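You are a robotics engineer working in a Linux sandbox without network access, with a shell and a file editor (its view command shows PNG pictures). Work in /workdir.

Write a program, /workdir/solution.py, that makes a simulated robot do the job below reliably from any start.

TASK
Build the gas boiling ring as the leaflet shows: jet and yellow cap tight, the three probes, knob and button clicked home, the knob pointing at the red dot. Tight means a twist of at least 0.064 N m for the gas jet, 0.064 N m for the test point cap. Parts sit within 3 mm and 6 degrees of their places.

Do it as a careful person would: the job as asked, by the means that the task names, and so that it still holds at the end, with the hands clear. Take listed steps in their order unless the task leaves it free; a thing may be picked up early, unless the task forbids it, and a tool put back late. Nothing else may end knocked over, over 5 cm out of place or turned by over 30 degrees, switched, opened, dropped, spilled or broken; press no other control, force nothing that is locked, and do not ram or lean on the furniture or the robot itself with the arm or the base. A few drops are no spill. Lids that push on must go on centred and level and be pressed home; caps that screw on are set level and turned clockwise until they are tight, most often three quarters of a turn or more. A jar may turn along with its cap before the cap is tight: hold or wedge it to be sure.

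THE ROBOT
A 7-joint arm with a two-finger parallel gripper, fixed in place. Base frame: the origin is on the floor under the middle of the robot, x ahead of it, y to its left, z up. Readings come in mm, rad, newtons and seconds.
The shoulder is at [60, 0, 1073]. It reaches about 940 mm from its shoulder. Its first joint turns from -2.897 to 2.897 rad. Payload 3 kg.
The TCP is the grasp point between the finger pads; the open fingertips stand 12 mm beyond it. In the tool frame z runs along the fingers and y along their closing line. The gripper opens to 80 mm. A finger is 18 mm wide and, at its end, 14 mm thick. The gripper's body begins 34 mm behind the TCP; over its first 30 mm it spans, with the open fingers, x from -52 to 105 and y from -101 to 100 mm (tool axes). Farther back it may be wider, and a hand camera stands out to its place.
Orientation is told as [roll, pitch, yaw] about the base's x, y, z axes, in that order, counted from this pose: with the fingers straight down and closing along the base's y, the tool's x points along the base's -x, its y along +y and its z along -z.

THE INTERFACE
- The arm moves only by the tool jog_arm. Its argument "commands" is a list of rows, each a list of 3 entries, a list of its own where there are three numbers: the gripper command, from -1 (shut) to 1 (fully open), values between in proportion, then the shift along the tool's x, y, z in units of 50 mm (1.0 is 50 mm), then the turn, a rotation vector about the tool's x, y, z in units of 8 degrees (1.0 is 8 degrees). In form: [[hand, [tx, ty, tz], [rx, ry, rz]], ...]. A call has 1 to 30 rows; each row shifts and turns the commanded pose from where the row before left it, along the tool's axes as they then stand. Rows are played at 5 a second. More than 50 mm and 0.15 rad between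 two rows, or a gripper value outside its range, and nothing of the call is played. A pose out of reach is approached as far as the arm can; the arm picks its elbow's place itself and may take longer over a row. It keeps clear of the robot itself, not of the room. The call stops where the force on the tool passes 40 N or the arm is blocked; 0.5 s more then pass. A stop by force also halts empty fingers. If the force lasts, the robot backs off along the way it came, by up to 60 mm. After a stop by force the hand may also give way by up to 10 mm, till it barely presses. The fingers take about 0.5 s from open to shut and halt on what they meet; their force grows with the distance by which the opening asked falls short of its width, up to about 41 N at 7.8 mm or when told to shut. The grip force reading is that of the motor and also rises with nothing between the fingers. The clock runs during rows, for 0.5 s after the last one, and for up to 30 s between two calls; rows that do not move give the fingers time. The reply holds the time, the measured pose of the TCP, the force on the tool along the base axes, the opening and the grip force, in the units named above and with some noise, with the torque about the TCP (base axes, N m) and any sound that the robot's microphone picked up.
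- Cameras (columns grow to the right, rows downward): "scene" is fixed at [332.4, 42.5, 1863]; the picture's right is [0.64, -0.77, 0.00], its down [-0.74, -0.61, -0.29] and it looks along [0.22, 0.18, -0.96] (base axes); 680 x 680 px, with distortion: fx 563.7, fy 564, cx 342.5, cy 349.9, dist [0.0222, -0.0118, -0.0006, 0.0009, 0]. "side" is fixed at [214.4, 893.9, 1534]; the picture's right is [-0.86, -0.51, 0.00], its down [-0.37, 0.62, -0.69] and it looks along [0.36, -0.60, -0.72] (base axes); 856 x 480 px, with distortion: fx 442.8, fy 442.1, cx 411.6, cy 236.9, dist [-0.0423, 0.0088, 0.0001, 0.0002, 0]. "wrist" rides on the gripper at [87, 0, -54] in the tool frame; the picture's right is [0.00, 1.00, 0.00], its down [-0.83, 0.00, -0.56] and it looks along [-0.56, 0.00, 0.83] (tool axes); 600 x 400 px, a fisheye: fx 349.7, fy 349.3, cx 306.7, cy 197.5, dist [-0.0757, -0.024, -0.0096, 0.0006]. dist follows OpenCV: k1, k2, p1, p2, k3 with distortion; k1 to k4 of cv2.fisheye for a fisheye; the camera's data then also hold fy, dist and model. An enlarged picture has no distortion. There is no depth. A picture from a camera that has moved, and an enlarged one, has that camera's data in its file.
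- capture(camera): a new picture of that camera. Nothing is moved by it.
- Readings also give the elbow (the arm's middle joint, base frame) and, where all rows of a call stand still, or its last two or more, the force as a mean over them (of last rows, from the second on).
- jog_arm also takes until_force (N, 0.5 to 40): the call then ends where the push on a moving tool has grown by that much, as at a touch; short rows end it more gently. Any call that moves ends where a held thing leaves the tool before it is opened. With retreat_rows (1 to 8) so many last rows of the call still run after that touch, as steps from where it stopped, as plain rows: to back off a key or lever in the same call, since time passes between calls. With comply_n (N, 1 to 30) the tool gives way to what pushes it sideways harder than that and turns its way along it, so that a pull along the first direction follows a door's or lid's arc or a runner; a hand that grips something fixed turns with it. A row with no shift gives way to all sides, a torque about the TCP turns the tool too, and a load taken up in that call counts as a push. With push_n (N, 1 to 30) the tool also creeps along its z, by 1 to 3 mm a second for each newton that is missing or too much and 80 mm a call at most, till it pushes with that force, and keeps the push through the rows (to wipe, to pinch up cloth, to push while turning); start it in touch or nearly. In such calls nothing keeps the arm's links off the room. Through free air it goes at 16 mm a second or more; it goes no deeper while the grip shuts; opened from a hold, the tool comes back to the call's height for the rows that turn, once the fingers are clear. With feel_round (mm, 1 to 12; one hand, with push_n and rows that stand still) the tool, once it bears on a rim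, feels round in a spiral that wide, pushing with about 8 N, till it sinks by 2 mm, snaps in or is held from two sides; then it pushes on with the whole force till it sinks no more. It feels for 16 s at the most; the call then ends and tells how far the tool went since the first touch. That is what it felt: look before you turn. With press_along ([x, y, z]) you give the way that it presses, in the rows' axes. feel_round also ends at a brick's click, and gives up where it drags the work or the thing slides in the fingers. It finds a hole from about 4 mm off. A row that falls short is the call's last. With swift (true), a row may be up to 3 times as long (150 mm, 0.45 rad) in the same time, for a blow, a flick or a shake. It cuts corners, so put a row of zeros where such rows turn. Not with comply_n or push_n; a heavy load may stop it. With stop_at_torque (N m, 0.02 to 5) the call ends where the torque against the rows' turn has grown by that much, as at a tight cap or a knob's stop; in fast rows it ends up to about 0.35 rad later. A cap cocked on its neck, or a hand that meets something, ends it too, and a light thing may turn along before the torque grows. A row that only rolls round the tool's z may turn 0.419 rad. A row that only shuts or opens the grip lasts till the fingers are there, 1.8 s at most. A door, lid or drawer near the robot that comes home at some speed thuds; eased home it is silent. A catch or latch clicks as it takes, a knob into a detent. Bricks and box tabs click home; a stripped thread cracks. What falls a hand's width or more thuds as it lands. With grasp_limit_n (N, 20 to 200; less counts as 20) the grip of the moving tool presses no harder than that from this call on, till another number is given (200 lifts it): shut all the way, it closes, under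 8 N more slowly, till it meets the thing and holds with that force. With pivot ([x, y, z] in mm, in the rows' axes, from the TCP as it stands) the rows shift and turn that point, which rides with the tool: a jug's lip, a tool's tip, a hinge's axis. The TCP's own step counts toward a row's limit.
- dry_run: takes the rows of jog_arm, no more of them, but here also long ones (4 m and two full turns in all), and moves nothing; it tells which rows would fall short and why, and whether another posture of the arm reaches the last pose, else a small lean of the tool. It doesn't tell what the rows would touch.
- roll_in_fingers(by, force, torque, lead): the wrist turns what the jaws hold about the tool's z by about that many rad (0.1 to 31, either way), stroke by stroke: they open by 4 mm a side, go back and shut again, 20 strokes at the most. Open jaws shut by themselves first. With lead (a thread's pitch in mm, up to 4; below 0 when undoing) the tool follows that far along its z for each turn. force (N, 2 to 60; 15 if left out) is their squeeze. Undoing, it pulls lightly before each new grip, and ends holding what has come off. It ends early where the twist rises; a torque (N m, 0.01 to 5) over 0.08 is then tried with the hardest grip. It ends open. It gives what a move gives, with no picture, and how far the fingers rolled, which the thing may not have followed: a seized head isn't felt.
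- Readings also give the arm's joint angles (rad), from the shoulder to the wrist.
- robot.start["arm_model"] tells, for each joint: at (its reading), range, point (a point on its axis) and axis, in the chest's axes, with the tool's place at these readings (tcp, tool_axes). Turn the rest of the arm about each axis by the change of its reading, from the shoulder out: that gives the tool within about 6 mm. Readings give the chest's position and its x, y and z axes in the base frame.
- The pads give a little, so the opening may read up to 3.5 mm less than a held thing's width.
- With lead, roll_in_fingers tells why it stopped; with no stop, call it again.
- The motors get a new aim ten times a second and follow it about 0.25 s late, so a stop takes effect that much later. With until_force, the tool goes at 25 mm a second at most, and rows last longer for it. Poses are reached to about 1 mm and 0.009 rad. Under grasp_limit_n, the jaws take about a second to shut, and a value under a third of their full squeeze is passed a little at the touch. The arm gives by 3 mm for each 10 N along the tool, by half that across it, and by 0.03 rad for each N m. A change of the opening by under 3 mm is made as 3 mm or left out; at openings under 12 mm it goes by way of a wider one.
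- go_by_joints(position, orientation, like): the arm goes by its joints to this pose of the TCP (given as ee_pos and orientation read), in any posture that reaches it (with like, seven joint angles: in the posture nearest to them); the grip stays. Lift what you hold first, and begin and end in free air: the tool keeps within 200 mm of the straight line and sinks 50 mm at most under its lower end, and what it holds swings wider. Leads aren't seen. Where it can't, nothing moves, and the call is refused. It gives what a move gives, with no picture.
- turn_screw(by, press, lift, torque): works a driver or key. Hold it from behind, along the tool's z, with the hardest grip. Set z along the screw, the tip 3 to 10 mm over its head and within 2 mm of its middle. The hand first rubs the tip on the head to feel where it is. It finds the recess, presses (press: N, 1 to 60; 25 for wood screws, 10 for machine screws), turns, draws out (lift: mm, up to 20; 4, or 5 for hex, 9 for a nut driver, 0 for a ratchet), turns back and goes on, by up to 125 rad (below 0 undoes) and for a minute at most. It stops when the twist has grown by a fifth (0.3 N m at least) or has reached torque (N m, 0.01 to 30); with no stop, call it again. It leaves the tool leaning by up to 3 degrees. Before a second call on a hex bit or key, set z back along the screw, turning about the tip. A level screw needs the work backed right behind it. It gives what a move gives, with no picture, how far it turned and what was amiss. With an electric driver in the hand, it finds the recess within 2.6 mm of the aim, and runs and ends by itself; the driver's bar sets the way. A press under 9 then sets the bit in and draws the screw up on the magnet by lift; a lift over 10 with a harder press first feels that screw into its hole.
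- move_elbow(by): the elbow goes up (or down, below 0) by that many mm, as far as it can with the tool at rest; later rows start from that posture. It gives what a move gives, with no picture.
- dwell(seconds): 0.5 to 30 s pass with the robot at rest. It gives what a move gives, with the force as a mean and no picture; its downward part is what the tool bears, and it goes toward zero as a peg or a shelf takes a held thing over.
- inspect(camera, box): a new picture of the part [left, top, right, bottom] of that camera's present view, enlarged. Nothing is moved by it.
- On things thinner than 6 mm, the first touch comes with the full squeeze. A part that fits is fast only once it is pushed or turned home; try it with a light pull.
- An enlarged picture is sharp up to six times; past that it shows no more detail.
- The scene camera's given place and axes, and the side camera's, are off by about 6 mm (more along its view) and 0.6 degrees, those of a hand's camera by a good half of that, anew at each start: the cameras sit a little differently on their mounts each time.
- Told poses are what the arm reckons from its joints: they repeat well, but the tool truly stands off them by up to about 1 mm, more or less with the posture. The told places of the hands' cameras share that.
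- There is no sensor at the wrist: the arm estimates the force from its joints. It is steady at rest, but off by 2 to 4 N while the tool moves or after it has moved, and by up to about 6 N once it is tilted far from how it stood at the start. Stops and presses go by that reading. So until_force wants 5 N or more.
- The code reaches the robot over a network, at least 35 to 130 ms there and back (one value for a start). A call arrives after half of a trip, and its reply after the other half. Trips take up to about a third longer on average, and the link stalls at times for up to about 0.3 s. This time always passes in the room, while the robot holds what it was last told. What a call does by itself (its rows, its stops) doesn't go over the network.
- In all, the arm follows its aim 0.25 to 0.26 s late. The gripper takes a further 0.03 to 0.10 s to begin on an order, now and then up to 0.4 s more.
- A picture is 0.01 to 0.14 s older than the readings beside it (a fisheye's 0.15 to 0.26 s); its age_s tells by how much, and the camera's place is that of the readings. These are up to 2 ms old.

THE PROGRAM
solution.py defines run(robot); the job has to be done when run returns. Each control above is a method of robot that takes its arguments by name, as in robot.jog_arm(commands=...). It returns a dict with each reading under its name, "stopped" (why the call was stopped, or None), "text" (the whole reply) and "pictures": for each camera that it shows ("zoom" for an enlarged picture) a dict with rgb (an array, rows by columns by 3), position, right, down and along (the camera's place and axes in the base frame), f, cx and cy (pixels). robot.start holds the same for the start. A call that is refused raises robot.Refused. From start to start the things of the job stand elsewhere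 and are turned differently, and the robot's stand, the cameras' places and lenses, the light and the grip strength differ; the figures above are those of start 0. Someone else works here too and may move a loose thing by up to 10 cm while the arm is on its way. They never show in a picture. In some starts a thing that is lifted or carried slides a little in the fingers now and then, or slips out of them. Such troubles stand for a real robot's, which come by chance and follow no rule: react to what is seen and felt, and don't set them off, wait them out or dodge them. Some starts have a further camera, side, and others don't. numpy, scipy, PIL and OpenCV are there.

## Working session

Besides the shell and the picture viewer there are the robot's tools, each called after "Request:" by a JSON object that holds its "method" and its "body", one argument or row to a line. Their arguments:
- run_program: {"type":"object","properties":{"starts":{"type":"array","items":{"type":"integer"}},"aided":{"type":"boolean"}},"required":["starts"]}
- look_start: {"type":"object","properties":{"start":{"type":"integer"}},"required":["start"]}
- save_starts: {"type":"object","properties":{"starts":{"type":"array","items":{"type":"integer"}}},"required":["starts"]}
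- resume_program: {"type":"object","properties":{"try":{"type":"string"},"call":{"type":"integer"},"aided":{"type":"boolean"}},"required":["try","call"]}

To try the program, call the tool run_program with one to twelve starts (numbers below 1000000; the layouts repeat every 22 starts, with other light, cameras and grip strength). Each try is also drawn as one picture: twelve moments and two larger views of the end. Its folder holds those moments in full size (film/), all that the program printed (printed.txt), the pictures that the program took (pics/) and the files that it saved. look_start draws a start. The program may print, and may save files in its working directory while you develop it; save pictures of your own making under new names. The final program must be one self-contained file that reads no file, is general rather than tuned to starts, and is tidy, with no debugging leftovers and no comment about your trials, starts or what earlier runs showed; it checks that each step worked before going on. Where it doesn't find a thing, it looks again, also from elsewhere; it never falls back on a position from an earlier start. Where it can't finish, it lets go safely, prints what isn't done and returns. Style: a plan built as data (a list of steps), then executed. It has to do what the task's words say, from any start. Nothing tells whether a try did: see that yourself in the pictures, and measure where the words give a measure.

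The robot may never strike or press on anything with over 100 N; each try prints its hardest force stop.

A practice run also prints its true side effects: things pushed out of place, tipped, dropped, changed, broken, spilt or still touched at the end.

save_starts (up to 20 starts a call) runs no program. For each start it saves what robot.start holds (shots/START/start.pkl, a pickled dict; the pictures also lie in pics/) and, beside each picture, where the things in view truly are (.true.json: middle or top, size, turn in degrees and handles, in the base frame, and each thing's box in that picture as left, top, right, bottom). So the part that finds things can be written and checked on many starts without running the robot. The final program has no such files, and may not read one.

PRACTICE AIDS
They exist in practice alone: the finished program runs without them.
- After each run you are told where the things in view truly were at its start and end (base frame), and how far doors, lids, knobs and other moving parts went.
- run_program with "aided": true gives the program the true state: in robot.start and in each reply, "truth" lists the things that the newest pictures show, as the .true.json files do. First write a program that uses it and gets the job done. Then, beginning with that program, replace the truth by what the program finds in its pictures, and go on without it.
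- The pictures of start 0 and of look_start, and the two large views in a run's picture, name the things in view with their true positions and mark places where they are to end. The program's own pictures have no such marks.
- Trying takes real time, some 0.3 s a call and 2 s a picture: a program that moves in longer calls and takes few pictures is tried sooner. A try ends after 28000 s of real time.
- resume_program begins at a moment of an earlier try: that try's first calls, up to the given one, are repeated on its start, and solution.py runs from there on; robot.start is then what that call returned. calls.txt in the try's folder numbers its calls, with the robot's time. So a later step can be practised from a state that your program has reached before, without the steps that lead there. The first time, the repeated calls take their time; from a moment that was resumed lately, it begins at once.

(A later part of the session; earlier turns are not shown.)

```bash
cd /workdir && wc -l src/*.py dev/*.py && ls runs | tail -20 && cat dev/sum.sh
```

```text
   217 src/a_geom.py
   158 src/b_fit.py
    50 src/c_shapes.py
   120 src/d_arm.py
    64 src/e_relief.py
    48 src/f_eyes.py
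   125 src/g_parts.py
   180 src/h_find.py
   224 src/i_bench.py
   194 src/j_hand.py
   165 src/k_scout.py
   260 src/l_job.py
     5 dev/build.py
    34 dev/collect.py
    15 dev/colours.py
    13 dev/crop.py
    20 dev/e1.py
    26 dev/e2.py
    26 dev/e3.py
    33 dev/e4.py
    23 dev/e5.py
    22 dev/e6.py
    10 dev/e7.py
    13 dev/e8.py
     5 dev/first.py
    48 dev/fitbase.py
    33 dev/fitfing.py
    40 dev/fithand.py
    38 dev/fitparts.py
    18 dev/lib.py
    11 dev/mont.py
    19 dev/pfit.py
    20 dev/show.py
     5 dev/showlog.py
    26 dev/t1.py
     9 dev/t10.py
     9 dev/t11.py
    14 dev/t12.py
    27 dev/t13.py
    22 dev/t14.py
    29 dev/t15.py
    19 dev/t16.py
    13 dev/t17.py
    19 dev/t2.py
    35 dev/t3.py
    11 dev/t4.py
    14 dev/t5.py
    27 dev/t6.py
    16 dev/t7.py
    11 dev/t8.py
    43 dev/t9.py
   102 dev/trace.py
    67 dev/x0.py
  2795 total
014_start8
014_start9
015_start3
016_start3
017_start3
018_start3
019_start0
019_start3
020_start0
020_start1
020_start11
020_start19
020_start5
020_start8
021_start5
022_start5
023_start11
023_start19
023_start5
023_start8
#!/bin/bash
# short digest of the traces of a run number
for d in runs/$1_start*; do echo "== $d $(grep -c 'STEP.*True' $d/trace.txt) steps, $(grep STEP $d/trace.txt | tail -1 | cut -d' ' -f2-)"; grep -E "HITCH|HALT|Error|False|feel_round|thud|crack|find_parts|MOVED" $d/trace.txt | grep -vE "MOVED.*\[ ?-?[0-4]\. +-?[0-4]\. +-?[0-4]\.\]|RECOVERED" | cut -c1-${3:-130} | head -${2:-25}; done
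```

```bash
cd /workdir && cat src/a_geom.py src/b_fit.py src/c_shapes.py
```

```text
"""Builds the gas boiling ring as its leaflet shows."""
import functools
import itertools
from dataclasses import dataclass, field

import cv2
import numpy as np
from scipy import ndimage, optimize
from scipy.spatial.transform import Rotation

# ---------------------------------------------------------------- poses (4 x 4, mm)

X, Y, Z = np.eye(3)


def unit(v):
    v = np.asarray(v, float)
    return v / (np.linalg.norm(v, axis=-1, keepdims=True) + 1e-12)


def pose(place=(0, 0, 0), turn=(0, 0, 0)):
    """A pose from a place and a rotation vector or matrix."""
    T = np.eye(4)
    turn = np.asarray(turn, float)
    T[:3, :3] = turn if turn.ndim == 2 else cv2.Rodrigues(turn)[0]
    T[:3, 3] = place
    return T


def spin(axis, angle):
    return pose(turn=np.asarray(axis, float) * angle)


def inverse(T):
    return pose(-T[:3, :3].T @ T[:3, 3], T[:3, :3].T)


def apply(T, points):
    """The points as placed by a pose, or by each of a stack of poses."""
    place = T[:3, 3] if T.ndim == 2 else T[:, None, :3, 3]
    return np.asarray(points, float) @ np.swapaxes(T[..., :3, :3], -1, -2) + place


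def shifted(T, by):
    return pose(by) @ T


def raised(T, by):
    return shifted(T, by * Z)


def dot(a, b):
    return np.sum(a * b, axis=-1)


def ramp(value, low, high):
    """0 at low, 1 at high, in proportion between them."""
    return np.clip((value - low) / (high - low), 0, 1)


def circle(count):
    return 2 * np.pi * np.arange(count) / count


def rotvec(T):
    return Rotation.from_matrix(T[:3, :3]).as_rotvec()


def angle_between(a, b):
    return float(np.arccos(np.clip(unit(a) @ unit(b), -1, 1)))


def wrapped(angle, period=2 * np.pi):
    return (angle + period / 2) % period - period / 2


def heading(v):
    return float(np.arctan2(v[1], v[0]))


def level(angle):
    return np.array([np.cos(angle), np.sin(angle), 0.0])


def swing(a, b):
    """The shortest turn that takes direction a to direction b."""
    axis = np.cross(a, b)
    if np.linalg.norm(axis) < 1e-9:
        axis = np.cross(a, X if abs(unit(a)[0]) < 0.9 else Y)
    return spin(unit(axis), angle_between(a, b))


# ---------------------------------------------------------------- solids and their visible edges

def lathe(profile, sides=32, at=None):
    """A solid of revolution from (radius, height) corners that run anticlockwise."""
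    angles = circle(sides)
    corners, rings = [], []
    for r, z in profile:
        count = sides if r > 0 else 1
        rings.append([len(corners) + i % count for i in range(sides)])
        corners += [(r * np.cos(a), r * np.sin(a), z) for a in angles[:count]]
    faces = []
    for low, high in zip(rings, rings[1:] + rings[:1]):
        for i in range(sides):
            j = (i + 1) % sides
            face = list(dict.fromkeys([low[i], low[j], high[j], high[i]]))
            if len(face) > 2:
                faces.append(face)
    return apply(np.eye(4) if at is None else at, corners), faces


def peg(radius, low, high, bevel=0.0, sides=32, at=None):
    top = [(radius, high - bevel), (radius - bevel, high)] if bevel else [(radius, high)]
    return lathe([(0, low), (radius, low), *top, (0, high)], sides, at)


def prism(outline, low, high, at=None, top=None):
    """A convex anticlockwise outline drawn out along z, to another at the top if one is given."""
    n = len(outline)
    corners = [(x, y, low) for x, y in outline] + [(x, y, high) for x, y in top or outline]
    faces = [list(range(n))[::-1], list(range(n, 2 * n))]
    faces += [[i, (i + 1) % n, n + (i + 1) % n, n + i] for i in range(n)]
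    return apply(np.eye(4) if at is None else at, corners), faces


def oblong(xs, ys):
    return [(xs[0], ys[0]), (xs[1], ys[0]), (xs[1], ys[1]), (xs[0], ys[1])]


def block(xs, ys, zs, at=None):
    return prism(oblong(xs, ys), *zs, at)


class Mesh:
    """Closed solids, with the edges that a camera can see of them."""

    def __init__(self, *solids):
        triangles, normals, edges, first = [], [], {}, 0
        for corners, faces in solids:
            for face in faces:
                a, b, c = corners[face[:3]]
                normals.append(unit(np.cross(b - a, c - a)))
                face = [first + i for i in face]
                triangles += [(face[0], i, j, len(normals) - 1) for i, j in zip(face[1:], face[2:])]
                for i, j in zip(face, face[1:] + face[:1]):
                    edges.setdefault((min(i, j), max(i, j)), []).append(len(normals) - 1)
            first += len(corners)
        self.corners = np.vstack([corners for corners, _ in solids])
        normals, triangles = np.array(normals), np.array(triangles)
        self.triangles, self.facing = triangles[:, :3], normals[triangles[:, 3]]
        sides = normals[np.array(list(edges.values()))]
        bend = np.sum(sides[:, 0] * sides[:, 1], axis=1)
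        bent = bend < 0.9999
        self.edges, self.sides, self.sharp = np.array(list(edges))[bent], sides[bent], bend[bent] < 0.87
        low, high = self.corners.min(axis=0), self.corners.max(axis=0)
        self.middle, self.size = (low + high) / 2, float(np.max(high - low))

    @functools.cache
    def skin(self, spacing):
        """Points strewn evenly over the faces, and the faces' normals there."""
        a, b, c = np.swapaxes(self.corners[self.triangles], 0, 1)
        ends = np.cumsum(np.linalg.norm(np.cross(b - a, c - a), axis=1) / 2)
        which = np.searchsorted(ends, np.arange(0, ends[-1], spacing ** 2))
        u, v = (np.arange(len(which))[:, None] * [0.7548777, 0.5698403] % 1).T[:, :, None]
        u, v = np.where(u + v > 1, 1 - u, u), np.where(u + v > 1, 1 - v, v)
        return a[which] + u * (b - a)[which] + v * (c - a)[which], self.facing[which]

    @functools.cache
    def core(self, count):
        """So many points just under the faces."""
        points, normals = self.skin(self.size / 40)
        return (points - normals)[np.linspace(0, len(points) - 1, count).astype(int)]

    @functools.cache
    def cloud(self, spacing):
        """Points on the faces and all along the edges."""
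        a, b = self.corners[self.edges[:, 0]], self.corners[self.edges[:, 1]]
        counts = np.ceil(np.linalg.norm(b - a, axis=1) / spacing).astype(int)
        along = [np.linspace(p, q, n + 1)[1:-1] for p, q, n in zip(a, b, counts)]
        return np.vstack([self.corners, self.skin(spacing)[0], *along])

    def hides(self, eye, points):
        """Which of the points lie behind the solids, seen from the eye."""
        corners = self.corners[self.triangles] - eye
        front = np.sum(corners[:, 0] * self.facing, axis=1) < -1e-6
        corners, facing, rays = corners[front], self.facing[front], points - eye
        hidden = np.zeros(len(points), bool)
        if not len(points) or not len(corners):
            return hidden
        walls = np.cross(corners, np.roll(corners, -1, axis=1)).astype(np.float32)
        i, j = np.nonzero((rays.astype(np.float32) @ walls[:, 0].T <= 0)
                          & (rays.astype(np.float32) @ walls[:, 1].T <= 0))
        keep = np.sum(rays[i] * walls[j, 2], axis=1) <= 0
        i, j = i[keep], j[keep]
        share = np.sum(corners[j, 0] * facing[j], axis=1) / (np.sum(rays[i] * facing[j], axis=1) - 1e-12)
        hidden[i[(share > 0) & ((1 - share) * np.linalg.norm(rays[i], axis=1) > 0.4)]] = True
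        return hidden

    def outline(self, eye, spacing):
        """Points on the visible edges: the edge's two corners, the share along it, and if it is a rim."""
        a, b = self.corners[self.edges[:, 0]], self.corners[self.edges[:, 1]]
        front = np.einsum('eij,ej->ei', self.sides, eye - a) > 0
        rim = front[:, 0] != front[:, 1]
        shown = np.nonzero(rim | (self.sharp & front.any(axis=1)))[0]
        lengths = np.linalg.norm(np.cross(b - a, unit(eye - a))[shown], axis=1)
        ends = np.cumsum(lengths)
        marks = np.arange(spacing / 2, ends[-1], spacing)
        which = np.searchsorted(ends, marks)
        share = 1 - (ends[which] - marks) / lengths[which]
        which = shown[which]
        seen = ~self.hides(eye, a[which] + share[:, None] * (b - a)[which])
        return self.edges[which[seen]], share[seen], rim[which[seen]]

    def along(self, edges, share):
        a, b = self.corners[edges[:, 0]], self.corners[edges[:, 1]]
        return a + share[:, None] * (b - a), unit(b - a)


# ---------------------------------------------------------------- pictures and edge fitting

VIVID = ('red', 'yellow', 'brass', 'copper', 'blue')


class View:
    """An undistorted picture with the camera's told pose, and the colour cast of its light."""

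    def __init__(self, picture, mount=None, cast=(0, 0), tool=None, opening=None):
        self.rgb = np.ascontiguousarray(picture['rgb'])
        self.f, self.middle = picture['f'], np.array([picture['cx'], picture['cy']])
        axes = np.array([picture['right'], picture['down'], picture['along']], float).T
        self.told = pose(picture['position'], Rotation.from_matrix(axes).as_matrix())
        self.camera = self.told if mount is None else self.told @ mount
        self.cast, self.tool, self.opening = cast, tool, opening
        self.size = np.array(self.rgb.shape[1::-1])
        self.kept = {}

    @property
    def eye(self):
        return self.camera[:3, 3]

    def flatten(self, points):
        return points[..., :2] / np.maximum(points[..., 2:], 1e-3) * self.f + self.middle

    def project(self, points):
        return self.flatten(apply(inverse(self.camera), points))

    def rays(self, pixels):
        flat = (np.asarray(pixels, float) - self.middle) / self.f
        return unit(np.concatenate([flat, np.ones_like(flat[..., :1])], axis=-1)) @ self.camera[:3, :3].T

    def on_plane(self, pixels, height):
        rays = self.rays(pixels)
        return self.eye + rays * (height - self.eye[2]) / np.minimum(rays[..., 2:], -1e-3)

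    def scale(self, point):
        """Pixels to a mm at that point."""
        return self.f / max(apply(inverse(self.camera), point)[2], 1.0)

    def inside(self, pixels, margin=0.0):
        return np.all((pixels >= margin) & (pixels <= self.size - 1 - margin), axis=-1)

    def cover(self, mesh, T):
        """The pixels that the solids cover."""
        mask = np.zeros(self.rgb.shape[:2], np.uint8)
        for triangle in np.rint(self.project(apply(T, mesh.corners))).clip(-9999, 9999).astype(np.int32)[mesh.triangles]:
            cv2.fillConvexPoly(mask, triangle, 1)
        return cv2.dilate(mask, np.ones((7, 7), np.uint8)) > 0

    def smooth(self, sigma, colour=None):
        """The picture blurred, with a like contrast in dark and light parts; a vivid paint is a layer of its own."""
        sigma = round(2 ** (round(2 * np.log2(sigma)) / 2), 2)
        key = sigma, colour if colour in VIVID else None
        if key not in self.kept and key[1]:
            self.kept[key] = np.dstack([self.smooth(sigma), 70 * cv2.GaussianBlur(paint(self, colour), (0, 0), sigma)])
        elif key not in self.kept:
            self.kept[key] = 20 * np.sqrt(cv2.GaussianBlur(self.rgb.astype(np.float32), (0, 0), sigma) + 8)

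    def grain(self, sigma, colour):
        """Where the picture has edges and which way they face, as vectors at twice their angle."""
        key = 'grain', round(2 * np.log2(max(sigma, 0.7))), colour if colour in VIVID else None
        if key not in self.kept:
            sigma = 2 ** (key[1] / 2)
            tones = self.smooth(max(0.5 * sigma, 0.7), colour)
            dx, dy = (cv2.Sobel(tones, -1, *order) * max(0.5 * sigma, 1.2) / 3 for order in ((1, 0), (0, 1)))
            power = dot(dx, dx) + dot(dy, dy)
            facing = np.dstack([dot(dx, dx) - dot(dy, dy), 2 * dot(dx, dy)]) / (power + 250)[..., None]
            self.kept[key] = cv2.GaussianBlur(facing, (0, 0), sigma)

    def sample(self, pixels, sigma=1.0, colour=None):
        grid = pixels.astype(np.float32).reshape(len(pixels), -1, 2)
        out = cv2.remap(self.smooth(sigma, colour), grid, None, cv2.INTER_LINEAR, borderMode=cv2.BORDER_REPLICATE)
        return out.reshape(*pixels.shape[:-1], -1)


class Trace:
    """A mesh's visible edges in one view, each with the picture's edges that cross its normal."""

    def __init__(self, view, mesh, T, reach, count, screens=(), colour=None):
        self.view, self.colour = view, colour
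        eye = apply(inverse(T), view.eye)
        corners = view.project(apply(T, mesh.corners))
        low, high = np.clip(corners.min(0), 0, view.size), np.clip(corners.max(0), 0, view.size)
        focus = view.eye + view.rays((low + high) / 2) * np.linalg.norm(eye - mesh.corners.mean(0))
        self.scale = view.scale(focus)
        spacing = max(5 * np.linalg.norm(high - low) / count, 2.0) / self.scale
        edges, share, rim = mesh.outline(eye, spacing)
        points, tangents = mesh.along(edges, share)
        world = apply(T, points)
        pixels = view.project(world)
        keep = view.inside(pixels, 4) & (apply(inverse(view.camera), world)[:, 2] > 10)
        for screen, S in screens:
            keep[keep] = ~screen.hides(apply(inverse(S), view.eye), apply(inverse(S), world[keep]))
        self.shown = keep.mean() if len(keep) else 0.0
        self.edges, self.share, self.rim = edges[keep], share[keep], rim[keep]
        self.points, self.pixels = points[keep], pixels[keep]
        way = unit(view.project(apply(T, self.points + 0.1 * tangents[keep])) - self.pixels)
        self.normals = way[:, ::-1] * [1, -1]
        self._search(way, reach * self.scale)

    def _search(self, way, reach):
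        step = max(reach / 14, 0.7)
        half = int(max(reach / step, 4)) + 2
        if not len(way):
            self.offsets = self.strength = np.zeros((0, 2 * half - 3))
            return
        across = np.arange(-half, half + 1) * step
        sigma = max(0.9 * step, 1.0)
        grid = (self.pixels[:, None, None] + across[None, :, None, None] * self.normals[:, None, None]
                + np.array([-2.0, 0, 2.0])[None, None, :, None] * sigma * way[:, None, None])
        tones = self.view.sample(grid, sigma, self.colour)
        slope = np.linalg.norm((tones[:, 2:] - tones[:, :-2]).mean(axis=2), axis=-1) / (2 * step)
        drift = np.linalg.norm(tones[:, 2:-2, 2] - tones[:, 2:-2, 0], axis=-1) / (4 * sigma)
        a, b, c = slope[:, :-2], slope[:, 1:-1], slope[:, 2:]
        contrast = np.maximum(b - 1.2 * drift, 0) * np.hypot(sigma, 1.2) * 1.45
        peak = (b > a) & (b >= c) & (contrast > 3.5)
        self.offsets = across[2:-2] + step * 0.5 * (a - c) / np.minimum(a - 2 * b + c, -1e-6)
        self.strength = np.where(peak, contrast / (contrast + 12), 0)

    def match(self, seen, tolerance):
        """The misses (mm) of the points, given in camera axes, and the weight of each."""
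        moved = self.slide(seen)
        miss = moved[:, None] - self.offsets / self.scale
        worth = self.strength / (1 + (miss / tolerance) ** 2)
        best = np.argmax(worth, axis=1)[:, None]
        miss = np.take_along_axis(miss, best, 1)[:, 0]
        return miss, np.take_along_axis(self.strength, best, 1)[:, 0] / (1 + (miss / tolerance) ** 2) ** 2

    def support(self, seen, tolerance):
        """How well the picture's edges bear out the points (0 to 1)."""
        weights = self.match(seen, max(tolerance, 1 / self.scale))[1]
        return float(weights.sum() / (len(weights) + 5))

    def slide(self, seen):
        return np.sum((self.view.flatten(seen) - self.pixels) * self.normals, axis=1) / self.scale


def adjust(traces, seen, values, spread, reach, centre=0.0, rounds=5):
    """Robust least squares: seen(values) gives each trace's points in its camera's axes."""
    values, spread = np.array(values, float), np.array(spread, float)
    nudges = np.diag(np.minimum(spread * 1e-2, 1e-3))
    now = seen(values)
    moved = np.concatenate([t.slide(p) for t, p in zip(traces, now)])
    slopes = np.array([(np.concatenate([t.slide(p) for t, p in zip(traces, seen(values + d))]) - moved) / d.sum()
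                       for d in nudges]).T
    for tolerance in reach * np.geomspace(0.7, 0.25, rounds):
        pairs = [t.match(p, max(tolerance, 0.6 / t.scale)) for t, p in zip(traces, now)]
        miss, weight = (np.concatenate(part) for part in zip(*pairs))
        weight = weight / (reach * 0.8) ** 2
        normal = slopes.T @ (slopes * weight[:, None]) + np.diag(spread ** -2)
        values -= np.linalg.solve(normal, slopes.T @ (miss * weight) + (values - centre) / spread ** 2)
        now = seen(values)
    return values


# ---------------------------------------------------------------- the shapes of the hand and the things

def spot(x, y, z=0.0, turn=0.0):
    return pose((x, y, z), (0, 0, turn))


def finger(at):
    pad = [(-8.8, -5.5), (8.8, -5.5), (8.8, 9.7), (5.4, 11.7), (-5.4, 11.7), (-8.8, 9.7)]
    flat = at @ spin(X, np.pi / 2)
    return [prism(pad, -9.4, 0, flat), prism(pad, -14.4, -9.4, flat),
            prism(oblong((-10.7, 10.7), (20.5, 25.6)), -27.5, -5.9, at, oblong((-9, 9), (8.2, 16))),
            block((-10.7, 10.7), (12, 26), (-36, -27.5), at)]


@functools.cache
def fingers(gap):
    return Mesh(*finger(spot(0, gap / 2)), *finger(spot(0, -gap / 2, 0, np.pi)))


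PALM = Mesh(prism(oblong((-31, 31), (-104, 102)), -98, -34, top=oblong((-18, 18), (-101, 100))),
            block((-53, -29), (-18, 18), (-92, -42)),
            block((-15, 15), (-15, 15), (-30, 0), pose((87, 0, -54), -0.59 * Y)),
            prism(oblong((30, 55), (-6, 6)), -108, -68, top=oblong((80, 105), (-6, 6))),
            block((-40, 40), (-96, 100), (-148, -100)), peg(47, -200, -98, sides=12)).cloud(9.0)
PALM_FACE = Mesh(block((-53, 18), (-101, 100), (-36, -34)))
JOINT = 62 * np.array([[np.cos(a) * np.sin(b), np.sin(a) * np.sin(b), -np.cos(b)]
                       for a in circle(8) for b in (0.3, 0.9, 1.5)])

BENCH_HEIGHT, PLATE, MAT, CLOTH, CLOTH_CORE = 740.0, 70.7, 8.0, 90.0, 38.0
PROBE_SEATS = {'left': (-44, 0), 'front': (0, -44), 'right': (44, 0)}
CORNERS = [spot(*112 * level(a)[:2], 0, a) for a in np.pi / 4 + circle(4)]
TEST_POINT, SPINDLE, STEM, RED_DOT = (-80, -137), (0, -137), (80, -137), (0, -101)

BASE = Mesh(
    block((-119, 119), (-167.1, 119), (-60, -1.8)),
    lathe([(54.9, 0), (60, 0), (60, 4), (57.6, 7.9), (54.9, 7.9)], 48),
    peg(15, 0, 12.1, 1.2), peg(3.85, 12.1, 20.8, 0.9, 16),
    *[lathe([(5, 0), (8.5, 0), (8.5, 12), (6.4, 12), (5, 10.6)], 24, spot(*at)) for at in PROBE_SEATS.values()],
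    *[lathe([(10.5, 0), (16, 0), (16, 25.9), (12.3, 25.9), (10.5, 23.9)], 4, pose(at[:3, 3])) for at in CORNERS],
    peg(3.85, -1, 0.3, 0, 24, spot(*RED_DOT)),
    peg(12.05, 0, 8.45, 1.2, 32, spot(*SPINDLE)), peg(3.95, 8.45, 17.8, 0, 16, spot(*SPINDLE)),
    peg(9, 0, 4.8, 0, 6, spot(*TEST_POINT, 0, np.pi / 6)), peg(3.87, 4.8, 13.75, 0.9, 16, spot(*TEST_POINT)),
    peg(10.9, 0, 3.8, 0, 32, spot(*STEM)), peg(4, 3.8, 11.65, 0, 16, spot(*STEM)))
FITTINGS = np.vstack([BASE.cloud(3.0), [(*at, 12) for at in PROBE_SEATS.values()]])
PLATE_TOP = Mesh(block((-120, 120), (-168, 120), (-2, 0)), block((60, 90), (120, 140), (-40, -20)))
LEAFLET = Mesh(block((-211, 211), (0, 2), (0, 299), spin(X, -0.54)))
PROBE_HOLDER = Mesh(peg(9, 0, 11.5, sides=12))
REST_HOLDER = Mesh(block((-12, 12), (-12, 12), (0, 22)))
```

```bash
cd /workdir && cat src/d_arm.py src/e_relief.py src/f_eyes.py
```

```text
# ---------------------------------------------------------------- the arm

DOWN = pose(turn=np.diag([-1.0, 1.0, -1.0]))
UPPER_ARM, FOREARM, WRIST_ASIDE, WRIST_ALONG = 326.6, 392.8, 88.0, 207.0
ROW_MM, ROW_RAD = 50.0, np.radians(8)


class Hitch(Exception):
    """Something did not go as planned; the step may be tried again."""


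class Posture:
    """How the arm stands, elbow up, for each of a stack of tool poses."""

    def __init__(self, shoulder, tools):
        x, y, z, place = np.moveaxis(tools[:, :3], -1, 0)
        hub = place - WRIST_ALONG * z - shoulder
        hinge = np.cross(Z, unit(hub * [1, 1, 0]))
        for _ in range(12):
            aside = unit(np.cross(z, hinge))
            wrist = hub - WRIST_ASIDE * aside
            span, out = np.linalg.norm(wrist, axis=1), unit(wrist * [1, 1, 0])
            bend = np.arccos(np.clip((span ** 2 + FOREARM ** 2 - UPPER_ARM ** 2) / (2 * span * FOREARM), -1, 1))
            slope = (np.arcsin(wrist[:, 2] / span) - bend - 0.212)[:, None]
            fore, side = out * np.cos(slope) + Z * np.sin(slope), np.cross(Z, out)
            square = np.cross(fore, z)
            hinge = unit(0.15 * hinge + square * np.where(dot(square, side) < 0, -1, 1)[:, None])
        self.azimuth = np.arctan2(out[:, 1], out[:, 0])
        self.roll = wrapped(np.arctan2(dot(y, aside), -dot(x, aside)) + 0.785) - 0.785
        nod = np.arctan2(dot(square, hinge), dot(fore, z))
        twist = np.arccos(np.clip(dot(side, hinge), -1, 1))
        loads = np.array([ramp(span, 660, 717), ramp(span, 330, 225), ramp(np.abs(self.roll + 0.785), 2.1, 2.72),
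                          ramp(nod, 0.5, -0.5), ramp(nod, 2.4, 3.05), ramp(twist, 0.9, 1.7)])
        self.strain = np.where(loads.max(axis=0) < 1, np.sum(loads ** 2, axis=0), np.inf)
        joints = [wrist + across * hinge - back * fore for across in (-70, 0, 70) for back in (0, 110, 220)]
        self.joints = shoulder + np.stack(joints + [hub, (hub + wrist) / 2], axis=1)


class Arm:
    """The robot's controls, in terms of tool poses."""

    def __init__(self, robot):
        self.robot, self.reading, self.grip, self.heard = robot, robot.start, 1.0, []
        self.shoulder = np.add(robot.start['chest position'], robot.start['arm_model']['point'][0])

    @property
    def tool(self):
        turn = Rotation.from_euler('xyz', self.reading['orientation']).as_matrix()
        return pose(self.reading['ee_pos'], turn) @ DOWN

    @property
    def opening(self):
        return self.reading['grip_width']

    def posture(self, tools):
        return Posture(self.shoulder, np.reshape(tools, (-1, 4, 4)))

    def call(self, control, **arguments):
        try:
            reply = getattr(self.robot, control)(**arguments)
        except self.robot.Refused as refusal:
            raise Hitch(f'{control} was refused: {refusal}') from refusal
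        if 'ee_pos' in reply:
            self.reading = reply
        self.heard += [line for line in reply['text'].splitlines() if line.startswith('heard')]
        return reply

    def still(self, count):
        return [[self.grip, [0, 0, 0], [0, 0, 0]]] * count

    def rows(self, poses, step=40.0, turn=0.13):
        """The rows that lead from where the tool stands through the poses."""
        rows, last = [], self.tool
        for target in poses:
            change = inverse(last) @ target
            shift, rotation = change[:3, 3], rotvec(change)
            count = int(max(np.linalg.norm(shift) / step, np.linalg.norm(rotation) / turn)) + 1
            for i in range(count):
                along = pose(turn=rotation * i / count)[:3, :3].T @ shift / count
                rows.append([self.grip, (along / ROW_MM).tolist(), (rotation / count / ROW_RAD).tolist()])
            last = target
        return rows

    def follow(self, poses, step=40.0, **options):
        """Moves through the poses; gives the reason if the move was stopped."""
        rows = self.rows(poses, step) + self.still(2)
        for first in range(0, len(rows), 30):
            stopped = self.call('jog_arm', commands=rows[first:first + 30], **options)['stopped']
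            if stopped:
                return stopped
        return None

    def move(self, *poses, step=40.0):
        stopped = self.follow(poses, step)
        if stopped:
            raise Hitch(f'the arm was stopped: {stopped}')

    def set_jaws(self, opening, **options):
        self.grip = float(np.clip(opening / 40 - 1, -1, 1))
        self.call('jog_arm', commands=self.still(3), **options)

    def between(self, start, end, step, turn):
        """Poses on the way from one to another, turning the way that the wrist's last joint allows."""
        ends = self.posture([start, end])
        lean = rotvec(swing(start[:3, 2], end[:3, 2]))
        roll = rotvec(inverse(pose(turn=lean) @ start) @ end)[2]
        allowed = np.diff(ends.roll - ends.azimuth)[0]
        roll = allowed + wrapped(roll - allowed)
        count = max(np.linalg.norm((end - start)[:3, 3]) / step, (np.linalg.norm(lean) + abs(roll)) / turn)
        poses = []
        for share in np.linspace(0, 1, int(count) + 2):
            T = pose(turn=lean * share) @ start @ spin(Z, roll * share)
            T[:3, 3] = start[:3, 3] + share * (end - start)[:3, 3]
            out = (T[:3, 3] - self.shoulder) * [1, 1, 0]
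            if 0 < share < 1:
                T[:3, 3] += unit(out) * max(290 - np.linalg.norm(out), 0)
            poses.append(T)
        return np.array(poses)


# ---------------------------------------------------------------- the bench as a height map

class Relief:
    """The height of whatever stands on the bench, on a grid round the robot."""

    CELL, COUNT, CORNER = 2.0, 1200, -1200.0

    def __init__(self, floor):
        self.floor, self.heights = floor, np.full((self.COUNT, self.COUNT), floor, np.float32)
        self.soft, self._swollen = np.zeros_like(self.heights, bool), {}

    def copy(self, firm=False):
        """The same heights, or those that are left where loose folds of cloth give way."""
        other = Relief(self.floor)
        other.heights = np.where(self.soft & firm, np.minimum(self.heights, self.floor + CLOTH_CORE), self.heights).astype(np.float32)
        return other

    def cells(self, points):
        index = np.clip(np.rint((points[..., :2] - self.CORNER) / self.CELL), 0, self.COUNT - 1).astype(int)
        return index[..., 0], index[..., 1]

    def add(self, mesh, T):
        points = apply(T, mesh.cloud(1.3))
        np.maximum.at(self.heights, self.cells(points), points[:, 2].astype(np.float32))
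        self._swollen = {}

    def swollen(self, margin):
        if margin not in self._swollen:
            size = 2 * round(margin / self.CELL) + 1
            shape = cv2.getStructuringElement(cv2.MORPH_ELLIPSE if size < 20 else cv2.MORPH_RECT, (size, size))
            self._swollen[margin] = cv2.dilate(self.heights, shape)
        return self._swollen[margin]

    def under(self, points, margin=2):
        """The greatest height within the margin of each point."""
        return self.swollen(margin)[self.cells(np.asarray(points))]

    def support(self, point):
        """The height of the flat on which a thing at that point would lie."""
        return float(np.median(self.heights[self.cells(point + 14 * np.array([level(a) for a in circle(9)]))]))

    def is_flat(self, point, radius):
        ring = np.array([level(a) * share for a in circle(16) for share in (0.5, 1)])
        return np.ptp(self.heights[self.cells(point + radius * ring)]) < 0.5

    def room(self, points, margin):
        """How far each set of points could sink before it meets something within the margin."""
        return np.min(points[..., 2] - self.under(points, margin), axis=-1)

    def hand_room(self, tools, opening, margin, every=1):
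        """The same for the hand at each of the tool poses, judged by every so many of its points."""
        return np.minimum(self.room(apply(tools, fingers(round(opening)).cloud(3.0)[::every]), margin),
                          self.room(apply(tools, PALM[::every]), margin + 2) - 1.5)

    def arm_room(self, posture, margin):
        """The same for the wrist and the forearm."""
        return self.room((posture.joints[:, :, None] + JOINT).reshape(len(posture.joints), -1, 3), margin + 10) - 8

    def screens(self, eyes, point):
        """Whether something stands between each eye and the point."""
        way = unit(eyes - point)[:, None] * np.arange(14, 200, 3)[:, None]
        return self.room(point + way, 2) < 0


# ---------------------------------------------------------------- the cameras

class Eyes:
    """Takes enlarged pictures with the hand's camera, and picks the places to take them from."""

    def __init__(self, arm):
        self.arm, self.lens = arm, arm.robot.start['pictures']['wrist']
        self.rig = inverse(arm.tool) @ View(self.lens).told
        self.mount, self.cast = np.eye(4), (0, 0)

    def pixel(self, point):
        """Where a point lies in the camera's distorted picture, and the pixels to a mm there."""
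        lens, seen = self.lens, apply(inverse(self.arm.tool @ self.rig), point)
        matrix = np.array([[lens['f'], 0, lens['cx']], [0, lens.get('fy', lens['f']), lens['cy']], [0, 0, 1]])
        project = cv2.fisheye.projectPoints if lens.get('model') == 'fisheye' else cv2.projectPoints
        pixel = project(seen.reshape(1, 1, 3), np.zeros(3), np.zeros(3), matrix, np.array(lens.get('dist', [0] * 4), float))[0]
        return pixel.ravel(), lens['f'] / np.linalg.norm(seen)

    def zoom(self, point, radius):
        """A picture of what lies within the radius of the point."""
        size = np.array(self.lens['rgb'].shape[1::-1])
        pixel, scale = self.pixel(point)
        half = min(max(radius * scale, 34), size.min() / 2)
        middle = np.clip(pixel, half, size - half)
        box = np.rint([*(middle - half), *(middle + half)]).astype(int).tolist()
        view = View(self.arm.call('inspect', camera='wrist', box=box)['pictures']['zoom'], self.mount, self.cast,
                    opening=self.arm.opening)
        view.tool = view.told @ inverse(self.rig)
        return view

    def viewpoint(self, relief, point, distance, slant, unlike=()):
        """A free tool pose that aims the camera at the point, from another side than the given views."""
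        stretch, yaws, pitches = np.array(list(itertools.product((0.8, 1, 1.3, 1.7), circle(12), (1.1, 0.8, 0.5, 0.25, 0, -0.3)))).T
        tools = np.array([spin(Z, yaw) @ spin(Y, pitch) @ DOWN for yaw, pitch in zip(yaws, pitches)])
        looks = (tools @ self.rig)[:, :3]
        eyes = point - (distance * stretch)[:, None] * looks[:, :, 2]
        tools[:, :3, 3] = eyes - looks[:, :, 3]
        posture, now = self.arm.posture(tools), self.arm.posture(self.arm.tool)
        cost = (2 * posture.strain + 3 * (np.arccos(-looks[:, 2, 2]) - slant) ** 2 + 2 * np.abs(stretch - 1)
                + 0.6 * pitches ** 2 + 0.1 * np.abs(posture.roll - now.roll) + 3 * relief.screens(eyes, point))
        cost[np.minimum(relief.hand_room(tools, self.arm.opening, 16, 5), relief.arm_room(posture, 16)) < 15] = np.inf
        for view in unlike:
            cost += 2 * ramp(looks[:, :, 2] @ unit(point - view.eye), 0.75, 1.0)
        if np.isinf(cost.min()):
            raise Hitch('there is no place to look from')
        return tools[np.argmin(cost)]
```

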